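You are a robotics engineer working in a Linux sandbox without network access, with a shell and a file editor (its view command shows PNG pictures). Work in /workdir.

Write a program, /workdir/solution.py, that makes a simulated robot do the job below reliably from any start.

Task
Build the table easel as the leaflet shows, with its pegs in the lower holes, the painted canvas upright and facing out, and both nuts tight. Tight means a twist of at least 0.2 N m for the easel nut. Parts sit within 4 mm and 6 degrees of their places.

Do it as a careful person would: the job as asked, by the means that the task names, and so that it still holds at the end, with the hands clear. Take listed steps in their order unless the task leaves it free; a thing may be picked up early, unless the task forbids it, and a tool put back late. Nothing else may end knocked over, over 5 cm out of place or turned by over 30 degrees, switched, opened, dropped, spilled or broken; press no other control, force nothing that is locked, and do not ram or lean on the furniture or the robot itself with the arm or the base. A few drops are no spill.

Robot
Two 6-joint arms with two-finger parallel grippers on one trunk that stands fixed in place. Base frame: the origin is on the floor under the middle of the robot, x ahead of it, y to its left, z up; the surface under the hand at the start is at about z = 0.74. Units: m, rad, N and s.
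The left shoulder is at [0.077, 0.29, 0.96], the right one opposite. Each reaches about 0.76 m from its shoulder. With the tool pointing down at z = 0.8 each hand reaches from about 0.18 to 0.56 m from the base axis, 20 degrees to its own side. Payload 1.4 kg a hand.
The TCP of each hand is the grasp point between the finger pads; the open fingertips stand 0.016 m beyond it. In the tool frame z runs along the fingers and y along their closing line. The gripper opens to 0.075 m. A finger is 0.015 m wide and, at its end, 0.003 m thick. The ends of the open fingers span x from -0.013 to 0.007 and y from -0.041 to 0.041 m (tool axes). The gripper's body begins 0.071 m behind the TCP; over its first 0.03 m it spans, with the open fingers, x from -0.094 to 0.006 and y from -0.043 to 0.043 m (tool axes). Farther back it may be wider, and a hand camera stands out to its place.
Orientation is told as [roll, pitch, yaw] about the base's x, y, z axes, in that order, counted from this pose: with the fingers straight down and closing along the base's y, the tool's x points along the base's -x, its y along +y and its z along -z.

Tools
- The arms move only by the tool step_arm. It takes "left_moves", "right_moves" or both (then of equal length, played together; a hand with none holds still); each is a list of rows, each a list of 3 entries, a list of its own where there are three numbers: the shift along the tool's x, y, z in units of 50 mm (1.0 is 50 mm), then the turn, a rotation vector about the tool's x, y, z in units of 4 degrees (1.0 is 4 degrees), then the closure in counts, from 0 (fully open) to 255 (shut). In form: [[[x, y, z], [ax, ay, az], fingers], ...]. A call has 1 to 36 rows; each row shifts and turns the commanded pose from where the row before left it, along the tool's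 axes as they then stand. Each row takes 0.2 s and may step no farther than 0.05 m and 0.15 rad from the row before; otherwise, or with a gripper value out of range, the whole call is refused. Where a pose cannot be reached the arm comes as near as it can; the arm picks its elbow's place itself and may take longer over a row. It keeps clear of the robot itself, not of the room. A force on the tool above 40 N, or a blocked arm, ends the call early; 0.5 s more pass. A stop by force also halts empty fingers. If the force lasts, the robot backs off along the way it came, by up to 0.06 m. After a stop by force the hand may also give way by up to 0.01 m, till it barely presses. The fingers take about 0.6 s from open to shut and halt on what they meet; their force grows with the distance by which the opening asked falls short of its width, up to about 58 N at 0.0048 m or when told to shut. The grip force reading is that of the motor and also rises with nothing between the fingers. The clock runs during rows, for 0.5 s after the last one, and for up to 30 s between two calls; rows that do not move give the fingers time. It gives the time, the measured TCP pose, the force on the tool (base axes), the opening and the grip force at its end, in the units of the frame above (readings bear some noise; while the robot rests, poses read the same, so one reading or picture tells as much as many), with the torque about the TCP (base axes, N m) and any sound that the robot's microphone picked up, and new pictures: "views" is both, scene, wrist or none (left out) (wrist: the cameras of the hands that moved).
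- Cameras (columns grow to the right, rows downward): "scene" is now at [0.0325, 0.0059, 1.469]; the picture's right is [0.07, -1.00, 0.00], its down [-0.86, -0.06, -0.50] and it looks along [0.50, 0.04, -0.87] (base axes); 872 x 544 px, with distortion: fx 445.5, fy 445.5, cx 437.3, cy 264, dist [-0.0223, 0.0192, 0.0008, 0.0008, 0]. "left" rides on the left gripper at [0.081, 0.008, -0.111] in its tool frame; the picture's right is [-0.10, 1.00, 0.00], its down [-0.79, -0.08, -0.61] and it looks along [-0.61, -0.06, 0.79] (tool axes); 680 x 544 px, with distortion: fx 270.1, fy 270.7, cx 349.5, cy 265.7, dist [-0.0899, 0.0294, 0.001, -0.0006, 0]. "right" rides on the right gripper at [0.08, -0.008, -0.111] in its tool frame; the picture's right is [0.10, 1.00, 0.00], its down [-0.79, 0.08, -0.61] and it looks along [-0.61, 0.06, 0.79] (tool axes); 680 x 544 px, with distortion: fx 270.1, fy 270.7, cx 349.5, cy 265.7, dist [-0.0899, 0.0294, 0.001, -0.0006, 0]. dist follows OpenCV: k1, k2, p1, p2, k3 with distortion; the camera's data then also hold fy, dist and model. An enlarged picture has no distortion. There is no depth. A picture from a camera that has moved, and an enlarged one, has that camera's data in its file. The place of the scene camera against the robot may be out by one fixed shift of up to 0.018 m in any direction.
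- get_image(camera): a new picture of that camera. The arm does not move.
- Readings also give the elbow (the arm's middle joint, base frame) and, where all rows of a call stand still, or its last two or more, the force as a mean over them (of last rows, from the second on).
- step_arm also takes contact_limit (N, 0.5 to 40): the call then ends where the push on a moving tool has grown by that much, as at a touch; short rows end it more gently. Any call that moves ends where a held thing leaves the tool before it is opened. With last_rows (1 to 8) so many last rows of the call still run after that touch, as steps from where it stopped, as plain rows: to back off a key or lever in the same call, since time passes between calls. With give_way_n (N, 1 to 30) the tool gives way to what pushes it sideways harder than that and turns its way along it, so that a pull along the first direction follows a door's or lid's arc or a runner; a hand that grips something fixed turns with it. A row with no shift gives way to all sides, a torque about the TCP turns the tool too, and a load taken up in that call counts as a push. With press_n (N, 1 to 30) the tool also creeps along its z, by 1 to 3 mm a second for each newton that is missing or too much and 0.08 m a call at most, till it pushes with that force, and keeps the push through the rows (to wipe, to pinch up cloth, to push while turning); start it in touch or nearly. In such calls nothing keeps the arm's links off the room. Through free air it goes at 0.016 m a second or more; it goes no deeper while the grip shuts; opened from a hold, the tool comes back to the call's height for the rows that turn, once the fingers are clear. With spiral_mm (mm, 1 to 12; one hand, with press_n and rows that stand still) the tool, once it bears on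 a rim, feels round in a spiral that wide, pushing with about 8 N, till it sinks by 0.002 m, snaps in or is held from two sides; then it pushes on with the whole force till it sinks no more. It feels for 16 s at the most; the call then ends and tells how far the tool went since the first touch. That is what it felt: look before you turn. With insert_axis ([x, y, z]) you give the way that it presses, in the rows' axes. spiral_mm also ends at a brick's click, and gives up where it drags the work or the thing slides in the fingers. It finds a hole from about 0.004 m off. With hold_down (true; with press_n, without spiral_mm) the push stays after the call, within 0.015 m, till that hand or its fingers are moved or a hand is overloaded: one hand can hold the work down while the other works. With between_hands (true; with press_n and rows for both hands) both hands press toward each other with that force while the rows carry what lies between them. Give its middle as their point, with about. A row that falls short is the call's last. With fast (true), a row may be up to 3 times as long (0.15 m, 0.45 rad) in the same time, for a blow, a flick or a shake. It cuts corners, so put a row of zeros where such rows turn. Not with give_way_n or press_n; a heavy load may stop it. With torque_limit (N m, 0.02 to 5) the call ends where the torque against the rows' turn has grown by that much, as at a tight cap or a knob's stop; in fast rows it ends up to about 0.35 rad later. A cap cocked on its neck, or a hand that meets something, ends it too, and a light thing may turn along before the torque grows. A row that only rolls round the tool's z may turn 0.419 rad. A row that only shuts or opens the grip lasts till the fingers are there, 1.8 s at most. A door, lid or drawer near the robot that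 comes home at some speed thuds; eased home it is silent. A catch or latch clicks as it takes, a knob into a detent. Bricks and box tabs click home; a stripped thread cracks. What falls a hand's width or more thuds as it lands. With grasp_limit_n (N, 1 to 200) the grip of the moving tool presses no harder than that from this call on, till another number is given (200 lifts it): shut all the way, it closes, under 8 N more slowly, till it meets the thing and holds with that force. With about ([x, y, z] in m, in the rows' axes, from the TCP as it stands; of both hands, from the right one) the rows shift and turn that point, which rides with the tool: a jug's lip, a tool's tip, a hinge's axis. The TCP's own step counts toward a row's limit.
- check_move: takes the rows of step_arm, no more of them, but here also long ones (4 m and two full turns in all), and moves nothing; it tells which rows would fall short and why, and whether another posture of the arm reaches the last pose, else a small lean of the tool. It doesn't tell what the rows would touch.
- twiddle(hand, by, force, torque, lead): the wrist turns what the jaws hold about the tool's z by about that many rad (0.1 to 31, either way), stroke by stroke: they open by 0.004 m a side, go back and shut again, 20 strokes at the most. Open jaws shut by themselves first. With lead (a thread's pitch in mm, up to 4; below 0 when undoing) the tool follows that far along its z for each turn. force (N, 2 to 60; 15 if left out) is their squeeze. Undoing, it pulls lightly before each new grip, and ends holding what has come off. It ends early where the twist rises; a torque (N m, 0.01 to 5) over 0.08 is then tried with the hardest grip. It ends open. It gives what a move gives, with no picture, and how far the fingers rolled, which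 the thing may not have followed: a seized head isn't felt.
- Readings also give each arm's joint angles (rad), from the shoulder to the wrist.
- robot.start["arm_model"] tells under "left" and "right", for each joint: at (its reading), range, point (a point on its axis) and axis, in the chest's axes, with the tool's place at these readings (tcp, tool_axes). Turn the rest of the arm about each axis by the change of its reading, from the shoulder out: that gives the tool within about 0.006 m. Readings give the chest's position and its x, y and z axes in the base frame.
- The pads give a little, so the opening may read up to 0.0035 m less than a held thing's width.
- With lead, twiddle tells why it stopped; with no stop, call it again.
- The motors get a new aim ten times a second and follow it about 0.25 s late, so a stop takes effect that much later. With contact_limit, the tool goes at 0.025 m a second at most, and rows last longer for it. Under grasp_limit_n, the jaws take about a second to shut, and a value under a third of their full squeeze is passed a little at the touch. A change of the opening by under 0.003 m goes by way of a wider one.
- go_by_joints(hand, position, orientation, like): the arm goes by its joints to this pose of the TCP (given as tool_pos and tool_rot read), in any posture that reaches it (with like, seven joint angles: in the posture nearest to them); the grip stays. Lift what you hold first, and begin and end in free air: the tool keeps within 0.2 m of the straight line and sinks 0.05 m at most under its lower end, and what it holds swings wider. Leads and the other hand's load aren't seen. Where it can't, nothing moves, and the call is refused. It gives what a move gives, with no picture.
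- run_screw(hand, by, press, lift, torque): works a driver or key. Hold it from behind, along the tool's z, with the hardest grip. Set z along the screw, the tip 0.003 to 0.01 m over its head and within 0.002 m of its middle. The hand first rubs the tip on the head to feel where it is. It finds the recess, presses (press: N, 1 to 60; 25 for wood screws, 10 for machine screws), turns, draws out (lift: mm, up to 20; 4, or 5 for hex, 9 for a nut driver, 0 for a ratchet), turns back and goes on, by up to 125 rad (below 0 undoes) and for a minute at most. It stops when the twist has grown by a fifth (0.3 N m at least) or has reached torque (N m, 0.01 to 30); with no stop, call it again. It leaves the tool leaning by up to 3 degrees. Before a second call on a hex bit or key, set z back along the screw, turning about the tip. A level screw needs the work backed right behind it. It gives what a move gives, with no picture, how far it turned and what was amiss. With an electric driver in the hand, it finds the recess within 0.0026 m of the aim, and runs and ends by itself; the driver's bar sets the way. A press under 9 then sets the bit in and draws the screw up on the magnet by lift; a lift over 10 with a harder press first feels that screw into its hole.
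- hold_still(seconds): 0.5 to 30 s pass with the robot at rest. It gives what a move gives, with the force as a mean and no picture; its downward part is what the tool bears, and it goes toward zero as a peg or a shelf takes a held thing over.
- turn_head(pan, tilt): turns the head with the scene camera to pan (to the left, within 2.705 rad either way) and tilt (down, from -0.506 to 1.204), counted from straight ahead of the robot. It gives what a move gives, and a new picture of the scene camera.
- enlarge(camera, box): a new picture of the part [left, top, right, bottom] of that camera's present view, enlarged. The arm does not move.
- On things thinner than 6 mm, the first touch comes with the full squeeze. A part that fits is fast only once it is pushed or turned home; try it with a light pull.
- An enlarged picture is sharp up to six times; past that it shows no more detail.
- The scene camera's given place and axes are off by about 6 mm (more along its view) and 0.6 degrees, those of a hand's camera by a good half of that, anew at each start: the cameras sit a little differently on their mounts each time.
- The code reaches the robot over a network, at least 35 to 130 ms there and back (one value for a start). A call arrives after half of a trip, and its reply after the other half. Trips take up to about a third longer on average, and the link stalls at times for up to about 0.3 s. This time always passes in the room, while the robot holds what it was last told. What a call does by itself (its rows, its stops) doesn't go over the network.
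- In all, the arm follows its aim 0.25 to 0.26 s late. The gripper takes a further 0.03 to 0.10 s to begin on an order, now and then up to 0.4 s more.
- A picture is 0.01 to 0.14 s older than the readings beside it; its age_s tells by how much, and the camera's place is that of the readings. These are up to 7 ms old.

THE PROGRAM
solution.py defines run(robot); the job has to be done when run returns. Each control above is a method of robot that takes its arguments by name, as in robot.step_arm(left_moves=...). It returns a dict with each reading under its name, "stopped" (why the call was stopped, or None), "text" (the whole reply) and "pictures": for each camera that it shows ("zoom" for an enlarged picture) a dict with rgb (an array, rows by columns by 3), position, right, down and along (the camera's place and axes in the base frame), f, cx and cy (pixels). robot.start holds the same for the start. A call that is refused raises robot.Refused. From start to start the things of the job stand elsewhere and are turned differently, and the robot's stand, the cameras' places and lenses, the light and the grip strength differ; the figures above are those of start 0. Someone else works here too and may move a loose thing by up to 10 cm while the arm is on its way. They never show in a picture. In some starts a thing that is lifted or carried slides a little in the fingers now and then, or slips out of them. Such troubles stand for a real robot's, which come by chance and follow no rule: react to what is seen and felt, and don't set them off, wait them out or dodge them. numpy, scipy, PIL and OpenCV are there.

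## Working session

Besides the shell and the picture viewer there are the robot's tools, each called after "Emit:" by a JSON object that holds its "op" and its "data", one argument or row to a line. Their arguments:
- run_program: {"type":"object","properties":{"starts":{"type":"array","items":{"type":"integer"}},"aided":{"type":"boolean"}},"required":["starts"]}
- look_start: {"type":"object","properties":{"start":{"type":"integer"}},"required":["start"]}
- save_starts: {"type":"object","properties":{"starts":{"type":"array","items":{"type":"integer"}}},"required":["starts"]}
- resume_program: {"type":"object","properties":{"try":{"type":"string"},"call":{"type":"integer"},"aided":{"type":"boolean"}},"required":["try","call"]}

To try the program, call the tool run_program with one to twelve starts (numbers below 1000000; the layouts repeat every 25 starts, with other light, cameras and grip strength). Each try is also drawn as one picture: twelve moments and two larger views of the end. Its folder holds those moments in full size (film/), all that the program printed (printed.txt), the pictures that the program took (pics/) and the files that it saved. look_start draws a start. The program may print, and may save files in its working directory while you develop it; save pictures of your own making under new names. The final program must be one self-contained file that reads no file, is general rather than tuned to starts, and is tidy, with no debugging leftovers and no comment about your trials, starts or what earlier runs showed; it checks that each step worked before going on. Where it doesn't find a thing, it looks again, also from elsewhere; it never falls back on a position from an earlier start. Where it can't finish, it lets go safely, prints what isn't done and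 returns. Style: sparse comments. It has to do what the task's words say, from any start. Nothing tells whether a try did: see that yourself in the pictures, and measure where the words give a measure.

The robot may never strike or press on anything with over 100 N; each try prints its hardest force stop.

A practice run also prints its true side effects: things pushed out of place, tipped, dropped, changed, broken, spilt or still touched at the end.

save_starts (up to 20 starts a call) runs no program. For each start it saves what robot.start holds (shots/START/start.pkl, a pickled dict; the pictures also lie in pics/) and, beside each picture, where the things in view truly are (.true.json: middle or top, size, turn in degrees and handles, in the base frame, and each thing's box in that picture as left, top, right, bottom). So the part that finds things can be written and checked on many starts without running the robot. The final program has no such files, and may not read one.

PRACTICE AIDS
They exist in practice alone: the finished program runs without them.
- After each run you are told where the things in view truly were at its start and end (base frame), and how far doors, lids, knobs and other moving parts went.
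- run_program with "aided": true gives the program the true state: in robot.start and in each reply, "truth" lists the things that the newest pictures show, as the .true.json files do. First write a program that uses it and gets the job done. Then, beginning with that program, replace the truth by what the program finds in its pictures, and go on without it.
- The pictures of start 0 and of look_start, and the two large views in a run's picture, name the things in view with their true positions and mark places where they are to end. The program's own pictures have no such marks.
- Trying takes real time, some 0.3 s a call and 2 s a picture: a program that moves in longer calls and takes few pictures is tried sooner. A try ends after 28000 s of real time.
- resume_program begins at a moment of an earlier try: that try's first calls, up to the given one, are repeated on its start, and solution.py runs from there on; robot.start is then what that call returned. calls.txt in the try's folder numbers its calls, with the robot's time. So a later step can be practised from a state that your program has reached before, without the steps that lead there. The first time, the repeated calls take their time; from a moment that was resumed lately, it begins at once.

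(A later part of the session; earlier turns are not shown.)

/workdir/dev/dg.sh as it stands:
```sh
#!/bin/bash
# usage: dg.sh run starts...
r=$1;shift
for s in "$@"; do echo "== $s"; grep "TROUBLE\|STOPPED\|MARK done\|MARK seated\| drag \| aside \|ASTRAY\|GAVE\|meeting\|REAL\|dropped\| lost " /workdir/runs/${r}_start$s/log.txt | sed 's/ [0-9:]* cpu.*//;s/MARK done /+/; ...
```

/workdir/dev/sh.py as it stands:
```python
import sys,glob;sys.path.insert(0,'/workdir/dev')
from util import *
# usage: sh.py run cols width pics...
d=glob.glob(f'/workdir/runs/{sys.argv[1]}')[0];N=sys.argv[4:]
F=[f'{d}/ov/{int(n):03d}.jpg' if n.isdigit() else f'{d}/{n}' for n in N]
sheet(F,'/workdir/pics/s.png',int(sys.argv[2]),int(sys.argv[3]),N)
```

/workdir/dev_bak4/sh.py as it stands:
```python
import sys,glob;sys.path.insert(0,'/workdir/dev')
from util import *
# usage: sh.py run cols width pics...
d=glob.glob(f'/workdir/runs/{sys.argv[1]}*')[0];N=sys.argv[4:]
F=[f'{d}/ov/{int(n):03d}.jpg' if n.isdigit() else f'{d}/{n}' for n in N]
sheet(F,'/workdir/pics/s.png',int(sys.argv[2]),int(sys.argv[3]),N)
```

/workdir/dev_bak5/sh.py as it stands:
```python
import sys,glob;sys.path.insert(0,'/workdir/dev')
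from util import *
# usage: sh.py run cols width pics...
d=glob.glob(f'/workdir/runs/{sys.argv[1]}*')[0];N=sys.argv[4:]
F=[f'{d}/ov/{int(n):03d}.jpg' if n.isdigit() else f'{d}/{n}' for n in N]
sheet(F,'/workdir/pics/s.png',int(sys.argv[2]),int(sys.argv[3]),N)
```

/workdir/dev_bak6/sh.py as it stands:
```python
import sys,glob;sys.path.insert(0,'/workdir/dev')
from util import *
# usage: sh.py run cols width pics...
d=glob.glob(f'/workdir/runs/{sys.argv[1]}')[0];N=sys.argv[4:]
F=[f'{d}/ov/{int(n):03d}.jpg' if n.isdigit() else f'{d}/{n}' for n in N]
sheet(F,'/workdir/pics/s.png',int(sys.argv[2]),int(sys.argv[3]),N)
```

```bash
cd /workdir; python dev/sh.py runs/037_start16 3 620 50 77 80 82 83 84; ls -la pics/s.png; grep "^fetch\| fetch peg\|width.* 0.013$" runs/03[67]_start*/log.txt | sed 's/runs.//;s/.log.txt//' | awk '/fetch/{l=$0;next}{print l, "->", $4}' | sed 's/ [0-9]*s fetch peg//' | cut -c1-130 | sort -k 99 | head -60
```

```text
-rw-r--r-- 1 agent agent 2656429 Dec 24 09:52 pics/s.png
036_start0:202 right 0.9936 6 [ 0.     -0.0259  0.0114] [ 0.      0.6691 -0.7431] -> 0.0119
036_start0:252 right 0.6733 7 [ 0.     -0.0216  0.0122] [ 0.      0.5736 -0.8192] -> 0.0119
036_start0:252 right 0.6733 7 [ 0.     -0.0216  0.0122] [ 0.      0.5736 -0.8192] -> 0.0119
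036_start11:312 right 0.8889 6 [ 0.     -0.0242  0.0101] [ 0.      0.766  -0.6428] -> 0.0156
036_start11:550 right 0.8162 7 [ 0.     -0.0229  0.0114] [ 0.      0.6691 -0.7431] -> 0.0119
036_start11:550 right 0.8162 7 [ 0.     -0.0229  0.0114] [ 0.      0.6691 -0.7431] -> 0.0156
036_start1:358 right 0.3968 9 [ 0.     -0.0112  0.0148] [ 0.      0.2588 -0.9659] -> 0.0115
036_start1:416 right 1.062 2 [ 0.     -0.0216  0.0122] [ 0.      0.5736 -0.8192] -> 0.0154
036_start4:278 right 0.4403 9 [ 0.     -0.0112  0.0148] [ 0.      0.2588 -0.9659] -> 0.0119
036_start4:278 right 0.4403 9 [ 0.     -0.0112  0.0148] [ 0.      0.2588 -0.9659] -> 0.0155
036_start4:351 right 0.3709 11 [ 0.     -0.0112  0.0148] [ 0.      0.2588 -0.9659] -> 0.0119
036_start4:351 right 0.3709 11 [ 0.     -0.0112  0.0148] [ 0.      0.2588 -0.9659] -> 0.0119
036_start5:300 right 0.3145 6 [ 0.     -0.0112  0.0148] [ 0.      0.2588 -0.9659] -> 0.0119
036_start5:300 right 0.3145 6 [ 0.     -0.0112  0.0148] [ 0.      0.2588 -0.9659] -> 0.0158
036_start5:371 right 0.2152 11 [ 0.     -0.0112  0.0148] [ 0.      0.2588 -0.9659] -> 0.0118
036_start8:339 right 0.9995 3 [ 0.     -0.0259  0.0114] [ 0.      0.6691 -0.7431] -> 0.0117
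036_start8:386 right 0.8519 4 [ 0.     -0.0246  0.0122] [ 0.      0.5736 -0.8192] -> 0.0117
037_start13:311 right 0.969 8 [ 0.     -0.0259  0.0114] [ 0.      0.6691 -0.7431] -> 0.0157
037_start13:357 right 0.6652 7 [ 0.     -0.0216  0.0122] [ 0.      0.5736 -0.8192] -> 0.0119
037_start13:357 right 0.6652 7 [ 0.     -0.0216  0.0122] [ 0.      0.5736 -0.8192] -> 0.0157
037_start14:268 right 0.361 7 [ 0.     -0.0112  0.0148] [ 0.      0.2588 -0.9659] -> 0.0119
037_start14:268 right 0.361 7 [ 0.     -0.0112  0.0148] [ 0.      0.2588 -0.9659] -> 0.0156
037_start14:345 right 0.2619 13 [ 0.     -0.0112  0.0148] [ 0.      0.2588 -0.9659] -> 0.0119
037_start15:249 right 0.9102 6 [ 0.     -0.0259  0.0114] [ 0.      0.6691 -0.7431] -> 0.0115
037_start15:291 right 0.7283 7 [ 0.     -0.0229  0.0114] [ 0.      0.6691 -0.7431] -> 0.0154
037_start16:176 right 0.8638 6 [ 0.     -0.0259  0.0114] [ 0.      0.6691 -0.7431] -> 0.0156
037_start16:339 right 1.189 3 [ 0.     -0.0242  0.0101] [ 0.      0.766  -0.6428] -> 0.0117
037_start17:288 right 1.066 4 [ 0.     -0.0242  0.0101] [ 0.      0.766  -0.6428] -> 0.0155
037_start17:363 right 0.6556 7 [ 0.     -0.0229  0.0114] [ 0.      0.6691 -0.7431] -> 0.0119
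037_start17:363 right 0.6556 7 [ 0.     -0.0229  0.0114] [ 0.      0.6691 -0.7431] -> 0.0156
037_start18:294 right 0.2235 5 [ 0.     -0.0112  0.0148] [ 0.      0.2588 -0.9659] -> 0.012
037_start18:294 right 0.2235 5 [ 0.     -0.0112  0.0148] [ 0.      0.2588 -0.9659] -> 0.012
037_start18:362 right 0.4073 11 [ 0.     -0.0112  0.0148] [ 0.      0.2588 -0.9659] -> 0.0118
037_start18:362 right 0.4073 11 [ 0.     -0.0112  0.0148] [ 0.      0.2588 -0.9659] -> 0.0158
037_start19:289 right 0.3139 5 [ 0.     -0.014   0.0155] [ 0.      0.4226 -0.9063] -> 0.012
037_start19:289 right 0.3139 5 [ 0.     -0.014   0.0155] [ 0.      0.4226 -0.9063] -> 0.0158
037_start19:472 right 0.4206 11 [ 0.     -0.0142  0.0148] [ 0.      0.2588 -0.9659] -> 0.012
037_start19:472 right 0.4206 11 [ 0.     -0.0142  0.0148] [ 0.      0.2588 -0.9659] -> 0.0156
037_start20:294 right 0.2485 8 [ 0.     -0.0112  0.0148] [ 0.      0.2588 -0.9659] -> 0.012
037_start20:294 right 0.2485 8 [ 0.     -0.0112  0.0148] [ 0.      0.2588 -0.9659] -> 0.012
037_start20:377 right 0.3215 11 [ 0.     -0.0112  0.0148] [ 0.      0.2588 -0.9659] -> 0.012
037_start20:377 right 0.3215 11 [ 0.     -0.0112  0.0148] [ 0.      0.2588 -0.9659] -> 0.0135
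037_start21:284 right 0.8902 6 [ 0.     -0.0259  0.0114] [ 0.      0.6691 -0.7431] -> 0.0117
037_start21:333 right 0.7433 6 [ 0.     -0.0229  0.0114] [ 0.      0.6691 -0.7431] -> 0.0157
037_start22:249 right 0.8844 6 [ 0.     -0.0259  0.0114] [ 0.      0.6691 -0.7431] -> 0.0156
037_start22:331 right 1.214 3 [ 0.     -0.0242  0.0101] [ 0.      0.766  -0.6428] -> 0.0118
037_start22:331 right 1.214 3 [ 0.     -0.0242  0.0101] [ 0.      0.766  -0.6428] -> 0.0156
037_start22:400 right 0.3803 11 [ 0.     -0.0112  0.0148] [ 0.      0.2588 -0.9659] -> 0.012
037_start22:400 right 0.3803 11 [ 0.     -0.0112  0.0148] [ 0.      0.2588 -0.9659] -> 0.0136
037_start23:283 right 0.9345 4 [ 0.     -0.0259  0.0114] [ 0.      0.6691 -0.7431] -> 0.0118
037_start23:344 right 0.7519 7 [ 0.     -0.0246  0.0122] [ 0.      0.5736 -0.8192] -> 0.0118Traceback (most recent call last):
  File "/workdir/dev/sh.py", line 4, in <module>
    d=glob.glob(f'/workdir/runs/{sys.argv[1]}')[0];N=sys.argv[4:]
      ~~~~~~~~~~~~~~~~~~~~~~~~~~~~~~~~~~~~~~~~~^^^
IndexError: list index out of range
```

View /workdir/pics/s.png

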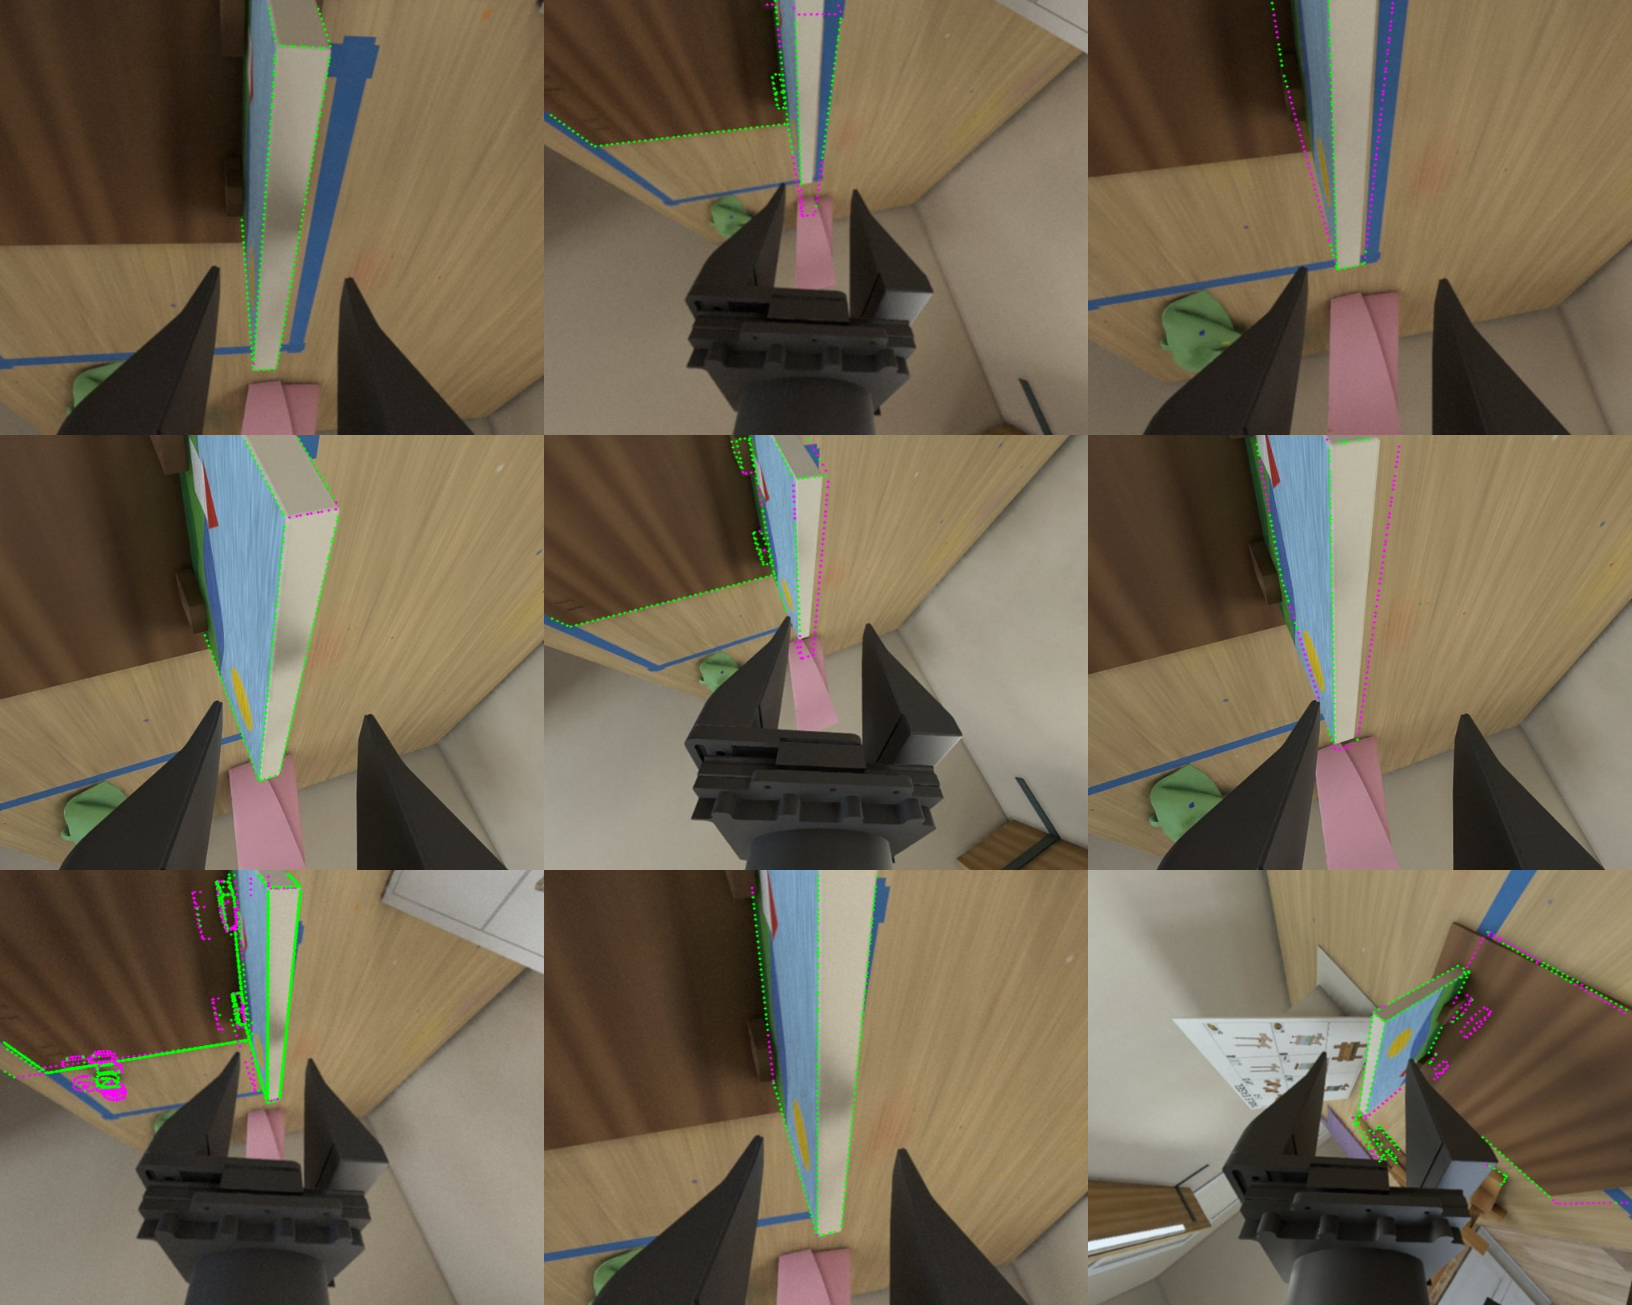

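```bash
cd /workdir; python dev/sh.py 037_start16 3 560 50 77 80 82 83 84; for r in "037_start16 186 196" "037_start15 259 266" "037_start14 305 320"; do set -- $r; awk -v a=$2 -v b=$3 '/^--- /{n=$2} n>=a&&n<=b&&/right_gripper_width|right_grasp_force/{printf "%s:%s ",n,$2}' runs/$1/replies.txt; echo; done; grep -n "width" runs/037_start14/log.txt | sed -n 6,12p
```

```text
186:0.0273 186:0.1 187:0.0156 187:46.6 188:0.0156 188:46.6 189:0.0156 189:46.7 191:0.0117 191:46.3 192:0.0117 192:45.4 195:0.0117 195:45.8 196:0.0117 196:45.4 
259:0.0273 259:0.1 260:0.0115 260:50.3 261:0.0115 261:50.7 262:0.0115 262:49.5 264:0.0115 264:49.8 265:0.0115 265:49.8 266:0.0115 266:50.2 
305:0.0119 305:35.3 306:0.0119 306:35.2 308:0.0119 308:35.3 310:0.0119 310:35.5 311:0.0219 311:0.0 312:0.0219 312:0.1 313:0.0219 313:0.0 317:0.0219 317:0.0 318:0.0219 318:0.1 319:0.0219 319:0.0 320:0.0219 320:0.1 
60:191 365s width 0.0172 0.018
76:222 416s width 0.0172 0.018
91:256 484s width 0.0119 0.013
98:276 514s width 0.0119 0.013
120:332 600s width 0.0156 0.013
127:354 630s width 0.0119 0.013
145:403 716s width 0.0457 0.046
```

View /workdir/pics/s.png

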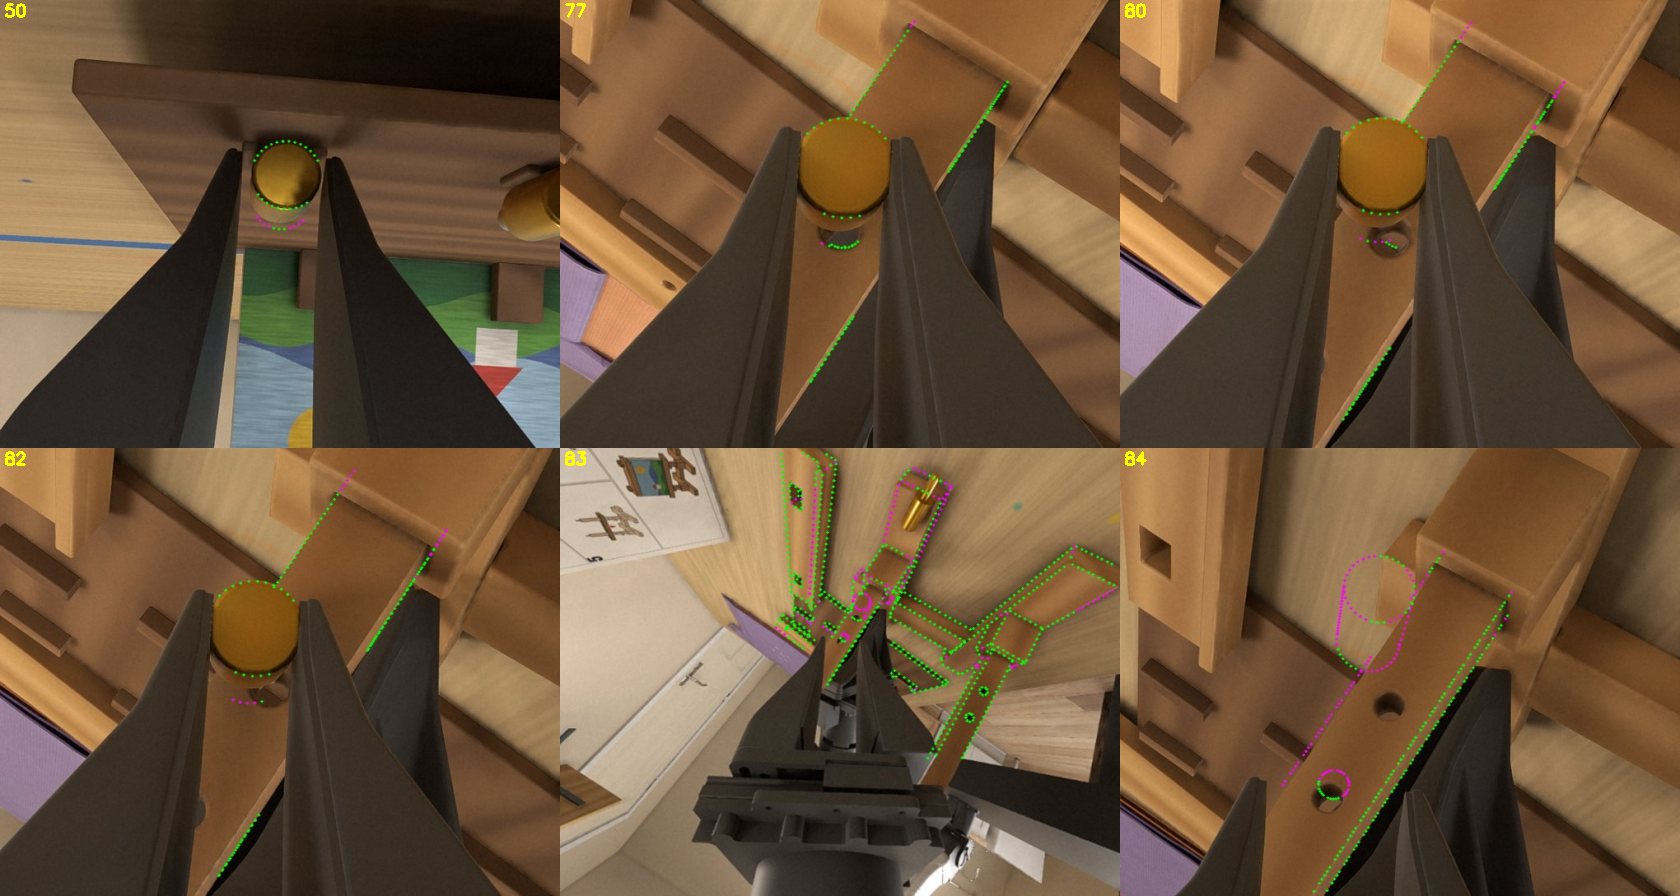

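```bash
cd /workdir/runs; for d in 03[67]_start*; do awk -v d=$d '/MARK over peg/{p=1;printf "\n%s:",d;next} /MARK done peg|TROUBLE/{if(p)printf " %s",($3=="MARK"?"OK":"FAIL");p=0} p&&/ settle /{gsub(/[][|]/," ");printf " (%s,%s",$4,$5} p&&/ peck /{gsub(/[][|]/," ");printf ">%s,%s,%s",$4,$5,$6} p&&/ shove 7.5/{gsub(/[][|]/," ");printf ">%.0f",$9}' $d/log.txt; done | cut -c1-330; echo; grep -B3 -A3 " take peg" 037_start16/all.txt | grep "pic" | head; grep -B6 " take peg" 037_start18/all.txt | grep "pic.*peg" | head
```

```text
036_start0: (-0.3,-1.1>-0.3,0.0,7.8 OK
036_start0: (-1.7,-2.3>1.5,0.4,10.7>1 OK
036_start1: (-0.5,-0.4>0.5,-2.1,12.1>1 OK
036_start1: (0.3,-0.0>1.4,-0.6,12.2>1 OK
036_start11: (0.6,0.4>1.6,-3.2,10.9>5 FAIL
036_start11: FAIL
036_start11: (-1.2,-0.5>0.4,-2.1,12.0>7 FAIL
036_start11: (-0.4,-0.3>1.3,-2.0,11.5>6 OK
036_start11: (-0.4,-0.1>1.3,0.1,9.4 (-0.2,-0.5>0.3,-0.4,8.5 OK
036_start4: (0.7,1.1>0.0,-1.1,8.7 OK
036_start4: (-0.1,0.3>0.5,-0.7,9.0 OK
036_start5: (0.3,0.2>0.4,-1.8,9.4 OK
036_start5: (-0.2,0.2>-0.2,-0.4,8.6 OK
036_start8: (0.2,-0.1>-1.5,-0.4,7.8 OK
036_start8: (-0.8,-0.4>-1.0,-0.8,9.2 OK
037_start13: (0.1,0.4>0.6,-0.6,8.8 OK
037_start13: (-0.3,-0.7>1.7,0.0,12.9>13 (0.1,0.2>2.6,0.7,13.4>13 (0.6,-0.2>4.0,1.8,13.6>13 (0.4,-0.1>2.3,1.1,12.7>12 (-0.2,-1.2>1.3,-0.1,12.8>1 OK
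037_start14: (-0.2,0.1>1.7,-0.6,12.0>1 OK
037_start14: (0.6,2.0>0.2,-0.1,8.0 OK
037_start15: (0.2,0.4>-0.0,-0.3,8.3 OK
037_start15: (0.4,0.1>2.0,-2.9,14.1>14 (-0.2,0.2>2.2,-1.6,14.5>14 (0.9,0.4>2.7,-1.8,15.0>15 (0.9,1.5>3.7,-0.8,14.2>14 (0.0,0.2>2.3,-2.1,15.2>15 (0.8,-0.5>3.7,-3.0,15.1>15 (0.5,0.5>2.4,-1.8,14.4>14 (-0.5,0.3>2.9,-2.0,15.8>16 (1.5,0.2>4.9,-2.3,15.0>15 (-0.6,0.1>1.6,-1.1,13.4>14 (0.4,1.4>3.2,-1.4,14.6>15 (1.4,1.3>4.1,-2.1,14.5>14 F
037_start15: (-0.1,0.3>3.6,-1.4,13.2>13 (0.6,0.5>3.2,-2.3,13.9>14 (0.6,1.2>3.7,-1.2,13.3>13 (-0.4,-0.1>3.0,-2.1,13.2>13 (-0.8,-1.3>3.0,-2.5,13.7>14 (0.9,-0.6>3.4,-2.9,14.0>14 (-0.2,-0.2>2.7,-2.9,12.8>12 (-0.5,-0.4>3.7,0.1,14.0>14 (0.9,-0.0>6.0,-0.5,14.3>15 (-0.9,0.1>2.9,-1.1,13.3>14 (-0.0,1.3>2.7,0.5,13.4>14 (0.2,-1.1>2.0,-1.8,1
037_start15: (0.8,1.1>3.1,-0.4,12.9>12 (-0.4,0.2>2.8,-0.8,13.8>14 (0.0,-0.2>2.4,-0.6,13.6>14 (-0.2,0.2>2.7,-0.6,13.0>13 (-0.7,-0.7>2.3,-1.2,13.4>12 (0.8,-0.2>3.2,-1.4,14.4>14 (0.5,0.6>3.7,-0.8,13.5>12 (-0.4,0.7>2.7,-1.4,14.2>14 (1.8,1.5>6.5,-0.3,14.2>14 (-0.7,0.1>4.3,0.5,13.3>12 (-0.6,1.1>4.0,0.3,13.9>14 (0.4,-0.4>2.7,-1.8,14.0>
037_start15: (-0.2,-0.2>3.1,-0.8,12.6>11 (-0.4,0.1>3.1,-1.4,14.3>14 (-1.6,-1.4>2.9,-1.8,13.8>14 (0.6,0.6>2.6,-0.8,12.9>13 (-0.3,-0.6>1.7,-1.8,13.3>12 (1.3,0.5>4.5,-2.2,14.5>15 (0.0,0.2>1.7,-1.7,12.7>11 (-0.3,0.6>1.5,1.1,13.2>2 OK
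037_start16: (0.2,2.2>1.4,-3.0,12.8>13 (-0.4,-0.5>3.1,-0.8,14.0>14 (-1.9,-1.6>2.5,-1.2,12.7>13 (0.7,1.0>3.0,-0.3,12.6>13 (-2.2,-1.7>1.2,-1.4,13.5>14 (1.4,0.4>2.2,-0.8,12.3>12 (-0.1,-0.1>1.5,0.1,12.8>13 (-0.2,0.1>1.2,-0.1,12.2>12 (0.7,-0.1>2.3,-1.0,11.4>12 (-1.4,-0.1>1.0,-0.4,12.5>12 (0.3,1.4>1.7,1.2,11.6>12 FAIL
037_start16: (-0.3,0.0>-1.5,-1.9,8.1 FAIL
037_start17: (0.1,-0.2>0.9,-2.3,12.8>3 OK
037_start17: (1.3,1.1>-0.6,-0.2,7.6 OK
037_start18: (0.5,0.1>1.5,-1.4,11.4>3 OK
037_start18: (-0.1,0.3>0.2,-1.5,9.3 OK
037_start19: FAIL
037_start19: FAIL
037_start19: (0.2,0.3>2.4,-2.2,13.0>13 (1.0,1.5>0.8,-1.6,9.7>3 FAIL
037_start19: (-0.4,-0.4>1.6,-1.3,10.3>5 OK
037_start19: FAIL
037_start19: (0.2,0.4>1.9,0.3,12.3>4 OK
037_start20: (0.1,-0.3>-0.8,-1.8,9.1 OK
037_start20: (-0.2,0.2>0.5,-0.1,8.2 OK
037_start21: (-2.2,-2.3>1.3,1.5,9.7>1 OK
037_start21: (-1.2,-0.4>1.7,-2.2,13.4>12 (-1.0,-1.4>3.3,-2.0,14.3>14 (0.6,0.3>3.8,1.0,14.2>14 (0.1,-0.2>2.1,-2.4,13.6>14 (-0.3,-0.6>3.3,-3.1,13.5>13 (0.6,-0.2>3.9,-0.5,14.1>14 (0.1,-0.0>1.8,-1.8,13.2>13 (-0.6,0.5>2.5,-0.0,13.6>12 (1.2,2.0>5.4,-0.4,14.0>14 (-1.7,-1.3>2.1,-0.8,13.4>13 (0.2,0.9>4.0,0.6,13.7>14 (0.4,0.4>4.8,-0.8,13.
037_start21: (0.7,1.0>3.3,-0.8,13.2>12 (0.7,1.3>5.8,0.6,13.8>14 (-0.3,-0.5>2.6,-1.3,13.7>14 (-0.1,0.1>2.1,-3.0,13.1>13 (-1.3,-1.0>1.6,-2.6,13.8>14 (-0.0,-0.7>1.9,-1.7,13.8>14 (0.7,1.3>3.3,-0.5,13.5>13 (-0.9,0.3>1.3,1.9,12.0>3 OK
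037_start22: (0.0,-0.1>3.3,1.3,12.9>12 (-0.4,-0.3>1.8,-0.0,11.6>12 FAIL
037_start22: (-0.8,-1.6>1.0,-0.5,11.8>1 OK
037_start22: (0.1,0.7>1.2,-4.7,14.0>13 (0.1,-0.1>-0.0,-1.6,9.4 OK
037_start23: (-0.4,-0.8>2.4,1.4,11.6>11 (0.2,0.3>0.2,0.7,11.4>0 OK
037_start23: (-0.3,-0.2>-0.1,0.2,7.9 OK

182 313s   pic 48 nut OK n24 q0.92 c0.4 [1.6 0.7 -0.5|-0.1 0.2 -0.0]
182 313s   pic 48 peg OK n31 q1.00 c1.5 [-0.4 1.8 -0.3|0.6 0.0 -0.3]
183 313s   pic 49 peg OK n81 q0.99 c11.2 [-0.1 0.7 0.2|-1.3 -0.0 -0.1]
190 321s   pic 50 peg OK n35 q0.79 c3.7 [-0.4 2.0 -0.8|-2.3 0.2 0.0]
343 522s   pic 88 nut OK n35 q0.91 c0.6 [1.1 0.5 -0.2|-0.5 0.6 0.0]
343 522s   pic 88 peg OK n36 q1.00 c2.5 [-0.2 2.4 -0.6|-1.8 -0.2 0.1]
344 522s   pic 89 peg OK n75 q0.99 c7.5 [-0.1 0.2 0.0|-1.6 0.3 -0.3]
350 528s   pic 90 peg OK n24 q0.98 c2.2 [-0.1 1.5 0.9|2.4 -0.1 0.5]
277 476s   pic 75 peg OK n32 q0.97 c0.6 [-0.4 0.3 -0.3|0.0 0.0 -0.1]
277 476s   pic 75 peg OK n30 q0.96 c0.8 [-0.1 0.5 -0.6|0.3 -0.0 -0.9]
278 476s   pic 76 peg OK n104 q0.87 c3.1 [0.0 0.5 -0.1|0.7 0.0 -0.8]
297 504s   pic 81 peg OK n33 q0.97 c13.3 [-1.8 -0.7 -1.2|0.3 0.1 0.2]
297 504s   pic 81 peg OK n33 q0.88 c1.4 [0.5 -1.0 -2.3|0.3 -0.0 -0.3]
298 504s   pic 82 peg OK n103 q0.98 c2.5 [0.2 -0.8 -1.9|0.0 -0.0 0.3]
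345 585s   pic 92 peg OK n31 q0.95 c3.2 [-1.7 0.2 -0.9|0.3 -0.0 -0.4]
346 585s   pic 93 peg OK n99 q0.96 c3.8 [-0.3 0.7 -1.3|-0.1 -0.0 -0.5]
365 612s   pic 98 peg OK n34 q0.90 c2.3 [0.2 -1.6 -2.6|0.3 0.0 -0.4]
366 612s   pic 99 peg OK n104 q0.98 c3.1 [0.3 -0.6 -1.0|0.6 -0.0 0.1]
```

```bash
cd /workdir; python dev/sh.py 037_start18 3 600 76 77 82 93 94 99
```

```text
(no output)
```

View /workdir/pics/s.png

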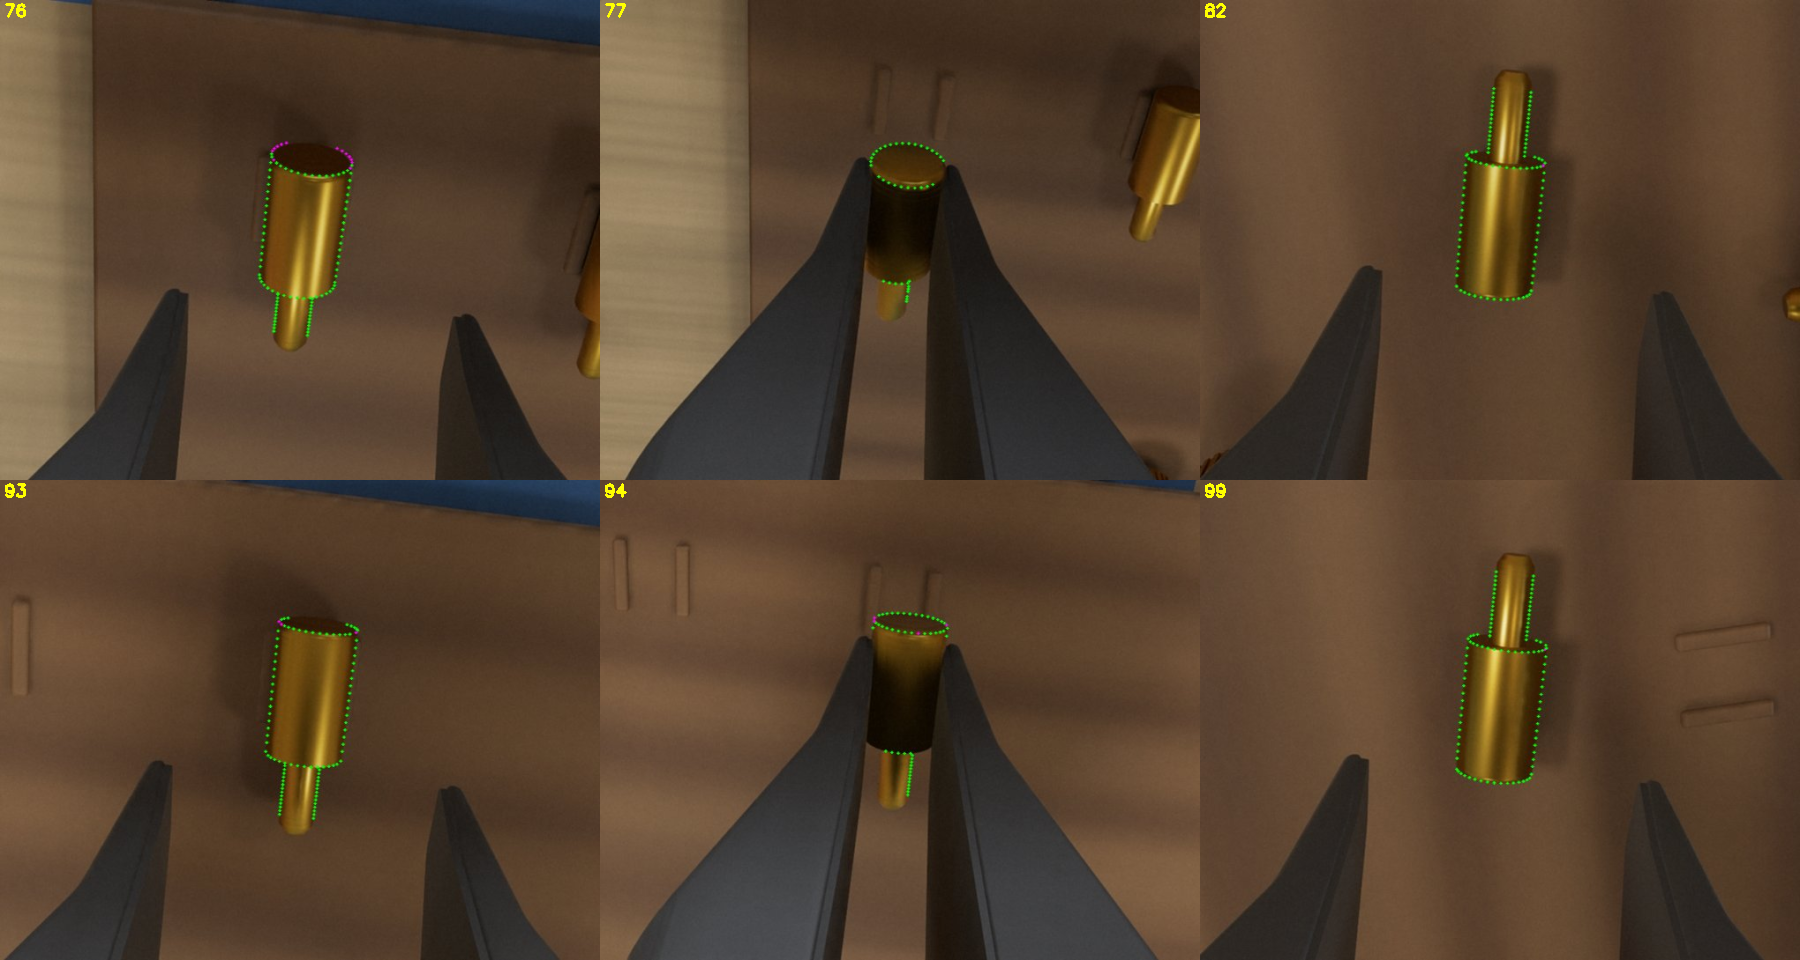

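```bash
cd /workdir/runs; awk '$1>=305 && $1<=400' 037_start19/all.txt | grep -v "pic.* \(ledge\|head\|nut\|canvas\|board\|rail\|foot\) " | cut -c1-130 | head -90
```

```text
305 502s   pic 80 upright OK n171 q0.86 c0.9 [-0.1 0.7 0.2|0.5 -0.6 1.2]
305 502s   pic 80 upright OK n46 q0.74 c11.0 [-0.4 -2.1 -0.6|2.0 2.9 -0.2]
305 502s   pic 80 peg OK n25 q0.95 c1.1 [0.2 0.0 -0.6|-0.5 -0.0 0.1]
305 502s steady left 0.6203 [-0.0067  0.0724  0.0321] [ 0.3536 -0.6124 -0.7071]
309 513s   pic 81 upright BAD n84 q0.43 c4.1 [-1.4 -0.0 0.2|0.0 0.2 0.1]
309 513s   pic 81 peg OK n24 q0.98 c1.3 [1.0 0.2 -1.0|-0.4 0.0 -0.1]
313 518s presses [-2.8 -0.2 -1.5|0.2 -0.2 0.0] [-2.2  1.5 11.4] 0.0044
313 518s MARK over peg 08:57:38 cpu 59 rss 287
315 520s   pic 82 peg OK n60 q0.96 c0.2 [0.2 -0.0 -0.3|0.2 -0.0 0.0]
315 520s   pic 82 upright BAD n264 q0.98 c38.4 [-3.1 -0.6 0.4|-0.1 0.0 1.3]
315 520s seen [-0.8 1.0 16.2|0.3 -0.1 -0.1] 1 1
316 520s   pic 83 rail+foot.. OK n466 q0.78 c0.6 [0.1 0.7 1.4|0.0 0.1 -0.1]
316 520s relocate True [0.4296 0.0378 0.7399] 0.2849
317 520s   pic 84 peg OK n60 q0.96 c0.1 [0.2 -0.0 -0.2|0.1 -0.0 -0.0]
317 520s   pic 84 upright BAD n254 q0.98 c40.2 [-4.2 -1.0 0.0|-0.1 0.1 1.4]
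317 520s TROUBLE the peg and its place are not both to be seen
317 520s MARK trouble 08:57:47 cpu 60 rss 287
320 524s shove 32 -0.5 0 [1.7 -1.7 34.6|-0.5 -0.3 0.1] [-0.2  0.5 -1.6]
327 538s   pic 85 rail+foot.. OK n559 q0.81 c0.9 [-1.0 0.2 1.7|0.0 0.1 -0.1]
327 538s relocate True [0.4297 0.0378 0.7399] 0.2839
327 538s MARK recovered 08:58:31 cpu 73 rss 287
329 552s   pic 86 peg OK n65 q0.97 c1.0 [1.1 -0.2 -1.7|0.4 -0.0 0.2]
329 552s feel 0.5 [-0.3 0.0 0.3|-0.0 0.2 0.0]
330 552s   pic 87 upright OK n171 q0.86 c0.1 [0.1 0.0 0.2|0.1 -0.4 0.3]
330 552s   pic 87 upright OK n48 q0.81 c2.8 [-0.6 -0.1 -0.1|1.8 1.3 0.5]
330 552s   pic 87 peg OK n24 q0.94 c0.8 [0.1 0.1 -0.3|-0.4 0.0 0.0]
330 552s steady left 0.6204 [-0.0067  0.0724  0.0321] [ 0.3536 -0.6124 -0.7071]
334 564s   pic 88 upright BAD n81 q0.30 c0.7 [-0.3 -0.1 0.1|-0.0 -0.1 -0.0]
334 564s   pic 88 peg OK n23 q1.00 c1.2 [-0.4 0.4 -0.4|-0.5 0.0 -0.1]
339 570s presses [-3.2 1.3 -1.0|-0.3 -0.4 -0.0] [-2.3  1.7 10.3] 0.0044
339 570s MARK over peg 08:59:16 cpu 74 rss 287
341 571s   pic 89 peg OK n60 q0.95 c0.1 [0.1 -0.0 -0.1|0.1 -0.0 0.0]
341 571s   pic 89 upright OK n253 q0.97 c17.1 [-2.2 -0.9 0.1|-0.2 0.2 0.4]
341 571s seen [0.3 1.3 15.6|0.1 -0.5 -0.2] 2 0
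343 572s   pic 90 peg OK n60 q0.95 c0.1 [0.0 -0.0 0.1|0.1 -0.0 0.0]
343 572s   pic 90 upright OK n246 q0.97 c11.9 [-1.2 -1.2 -0.0|-0.2 0.2 0.4]
343 572s seen [0.1 1.2 15.0|-0.0 0.2 0.2] 2 0
346 575s   pic 91 peg OK n60 q0.95 c0.1 [0.1 -0.0 -0.1|0.1 -0.0 -0.0]
346 575s   pic 91 upright BAD n260 q0.97 c27.0 [-2.5 -0.5 0.4|-0.1 0.1 1.1]
346 575s seen [0.2 0.7 16.4|0.1 -0.0 0.0] 1 1
347 575s   pic 92 rail+foot.. OK n476 q0.78 c0.3 [0.3 0.8 1.1|0.1 -0.1 -0.0]
347 575s relocate True [0.4296 0.0377 0.7399] 0.2849
348 575s   pic 93 peg OK n60 q0.95 c0.0 [0.1 -0.0 -0.0|0.1 -0.0 -0.0]
348 575s   pic 93 upright BAD n248 q0.97 c29.4 [-3.4 -0.9 0.0|-0.1 0.2 1.2]
348 575s TROUBLE the peg and its place are not both to be seen
348 575s MARK trouble 08:59:32 cpu 75 rss 287
351 579s shove 32 -0.5 0 [1.5 -1.1 35.5|-0.5 -0.4 0.1] [ 1.3  0.3 -2.2]
358 593s   pic 94 rail+foot.. OK n574 q0.79 c0.3 [-0.5 0.1 1.2|-0.0 -0.0 -0.1]
358 593s relocate True [0.4298 0.0377 0.7399] 0.2829
358 593s MARK recovered 08:59:59 cpu 76 rss 287
360 595s   pic 95 peg OK n65 q0.98 c0.4 [0.7 -0.1 -1.0|0.1 -0.0 0.1]
360 595s feel 0.5 [-0.1 0.0 0.1|-0.0 0.1 -0.0]
361 595s   pic 96 upright OK n171 q0.86 c0.1 [0.3 0.2 0.2|0.1 0.0 -0.2]
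361 595s   pic 96 upright OK n54 q0.81 c1.5 [-1.0 0.8 -0.0|0.9 0.0 0.1]
361 595s   pic 96 peg OK n24 q0.93 c0.7 [0.1 0.1 -0.3|-0.4 0.0 0.0]
361 595s steady left 0.6205 [-0.0067  0.0724  0.0321] [ 0.3536 -0.6124 -0.7071]
365 606s   pic 97 upright BAD n80 q0.31 c0.6 [-0.3 0.0 -0.0|0.0 -0.1 0.3]
365 606s   pic 97 peg OK n23 q1.00 c0.8 [0.4 0.2 -0.4|-0.4 0.0 -0.1]
371 613s presses [-2.3 0.6 -1.9|-0.3 -0.1 0.0] [-1.3  1.2 10.5] 0.0044
371 613s MARK over peg 09:00:28 cpu 77 rss 287
373 614s   pic 98 peg OK n60 q0.98 c0.1 [0.0 -0.0 0.1|0.2 -0.0 0.0]
373 614s   pic 98 upright OK n251 q0.98 c12.9 [-1.8 -0.8 0.1|-0.2 0.1 0.2]
373 614s seen [0.6 3.0 15.5|-0.1 -0.3 0.2] 2 0
376 616s   pic 99 peg OK n59 q0.95 c0.1 [-0.1 0.0 0.3|0.1 -0.0 0.0]
376 616s   pic 99 upright OK n247 q0.97 c16.6 [-1.8 -1.0 0.1|-0.2 0.1 0.6]
376 616s seen [1.0 2.7 15.2|0.1 -0.1 0.3] 2 0
379 619s   pic 100 peg OK n60 q0.95 c0.0 [0.0 -0.0 -0.0|0.1 -0.0 0.0]
379 619s   pic 100 upright OK n248 q0.97 c10.8 [-1.4 -0.7 0.2|-0.1 0.1 0.5]
379 619s seen [0.7 1.5 15.6|0.0 -0.1 0.2] 2 0
382 621s   pic 101 peg OK n59 q1.00 c0.1 [0.0 -0.0 -0.0|-0.0 -0.0 0.0]
382 621s   pic 101 upright OK n250 q0.96 c16.8 [-1.8 -0.7 0.2|-0.1 0.1 0.9]
382 621s seen [1.2 0.6 16.4|0.0 -0.4 0.1] 2 0
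384 623s settle [0.2 0.3 16.1|0.0 -0.1 0.1]
385 624s peck [2.4 -2.2 13.0|-0.4 -0.6 0.0]
386 628s shove 7.5 2.5 0.7 [1.9 -3.1 13.1|-1.1 -0.9 -0.1] [-0.7 -2.4  0.5]
387 628s   pic 102 peg OK n66 q0.95 c0.0 [0.0 -0.0 0.0|0.1 -0.0 -0.0]
387 628s   pic 102 upright OK n135 q0.96 c1.2 [1.1 0.9 0.2|-0.5 0.5 0.3]
387 628s seen [0.3 -3.4 14.5|-0.6 -1.2 0.3] 2 0
392 633s settle [1.0 1.5 16.2|-0.0 -0.1 0.3]
393 635s peck [0.8 -1.6 9.7|-0.6 -0.5 -0.3]
394 638s shove 7.5 2.5 0.7 [0.0 -1.1 3.3|0.3 0.3 0.2] [ 0.7 -0.6 -0.8]
395 638s   pic 103 peg BAD n38 q0.35 c0.1 [-0.1 0.0 0.2|0.2 0.0 0.0]
395 638s   pic 103 upright OK n261 q0.98 c3.6 [-0.2 -2.4 -0.5|0.1 -1.4 -1.1]
395 638s seen [1.7 -0.7 0.7|0.2 1.3 -1.1] 1 1
396 638s   pic 104 peg BAD n9 q1.00 c0.1 [-0.2 0.1 0.4|0.1 0.0 -0.0]
397 638s   pic 105 peg BAD n26 q0.71 c8.2 [0.1 -9.6 -0.8|-6.2 0.3 -3.1]
398 638s   pic 106 peg BAD n6 q1.00 c0.0 [-0.0 0.2 0.1|1.0 -0.0 0.5]
398 638s TROUBLE the peg is not to be seen in the hand
398 638s MARK trouble 09:01:24 cpu 79 rss 287
```

```bash
cd /workdir; python dev/sh.py 037_start19 3 560 82 102 103 104 105 106; dev/dg.sh 037 19 13 20 21 14
```

```text
== 19
; as-foot-r; aside; as-foot-r; aside; 97:174s +rail; 153:260s +foot*2; 219:362s +upright*2; as-peg-r; aside; 279:461s !a part is not where it was; 317:520s !peg and its place are not both to be seen*2; 398:638s !peg is not to be seen in hand; 445:716s +peg; as-peg-r; aside; 501:804s !peg and its place are not both to be seen; 546:865s +peg; as-ledge-l; aside; 626:987s +ledge; STOP held thing left t; 641:1026s !canvas slipped out of fingers; dropped canvas [ 0.5461 -0.271   0.9071]; 664:1061s !a part is not where it was*3; 719:1154s !fingers missed canvas; 734:1179s !a part is not where it was*2;     try:j.build();j.note('ASTRAY',j.astray()); GAVE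 UP
== 13
; as-foot-r; aside; as-foot-l; aside; 111:210s +rail; DRAG-ledge-l; aside; as-ledge-l; aside; 209:356s +foot*2; 276:471s +upright*2; 357:604s +peg*2; 509:828s +ledge; 530:873s !canvas is not to be seen in hand; 553:914s +canvas; as-head-l; STOP held thing left t; 568:954s !head slipped out of fingers; dropped head [0.5669 0.356  0.9301]; as-head-l; aside; 663:1096s +head; STOP held thing left t; STOPPED go_by_joints stopped (left hand): held thing left tool; commanded pose is now measured one; 849:1387s !fingers missed nut; STOP torque grew by am; seated; 939:1525s +nut; as-nut-r; aside; 1145:1808s !fingers missed nut*7;     try:j.build();j.note('ASTRAY',j.astray()); GAVE UP
== 20
; as-foot-r; aside; as-ledge-r; aside; 127:261s +rail; 154:298s +foot; as-foot-r; aside; 208:385s +foot; 238:434s +upright*2; as-peg-r; aside; 340:596s +peg; as-peg-r; 347:620s !a part is not where it was; as-peg-r; aside; 424:731s +peg; 475:817s +ledge; 541:916s +canvas; as-head-l; aside; 615:1024s +head; as-nut-r; aside; STOP torque grew by am; seated; 882:1440s +nut; as-nut-r; aside; STOP torque grew by am; seated; 1729:2340s +nut; REAL TIME UP
== 21
; as-foot-r; aside; as-foot-r; aside; as-ledge-l; aside; 130:226s +rail; 152:282s !left arm was stopped: out of reach; 180:316s +foot*2; 245:416s +upright*2; 333:552s +peg; 492:741s !peg does not go in; 614:883s +peg; 665:969s +ledge; lost right None; 673:997s !a part is not where it was; 726:1078s +canvas; 764:1140s !head and its place are not both to be seen; 892:1304s !head does not go in; 942:1372s !head and its place are not both to be seen*4; 1106:1624s +head; as-nut-r; aside; 1161:1729s !nut and its place are not both to be seen*2; STOP torque grew by am; seated; 1441:2164s +nut; as-nut-r; 1495:2288s !fingers did not get around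 nut; as-nut-r; 1514:2323s !fingers did not get around nut; as-nut-r; 1534:2358s !fingers did not get around nut; as-nut-r; 1541:2379s !a part is not where it was; REAL TIME UP
== 14
; as-foot-l; aside; as-foot-r; aside; 115:237s +rail; 142:274s +foot*2; 213:397s +upright*2; as-peg-r; aside; 319:568s +peg; as-peg-r; aside; 390:682s +peg; as-ledge-l; aside; 470:817s +ledge; 478:848s !canvas lies otherwise than it seemed; fetch meeting; 534:973s !canvas and its place are not both to be seen*6;     try:j.build();j.note('ASTRAY',j.astray()); STOP force on tool cha; GAVE UP
```

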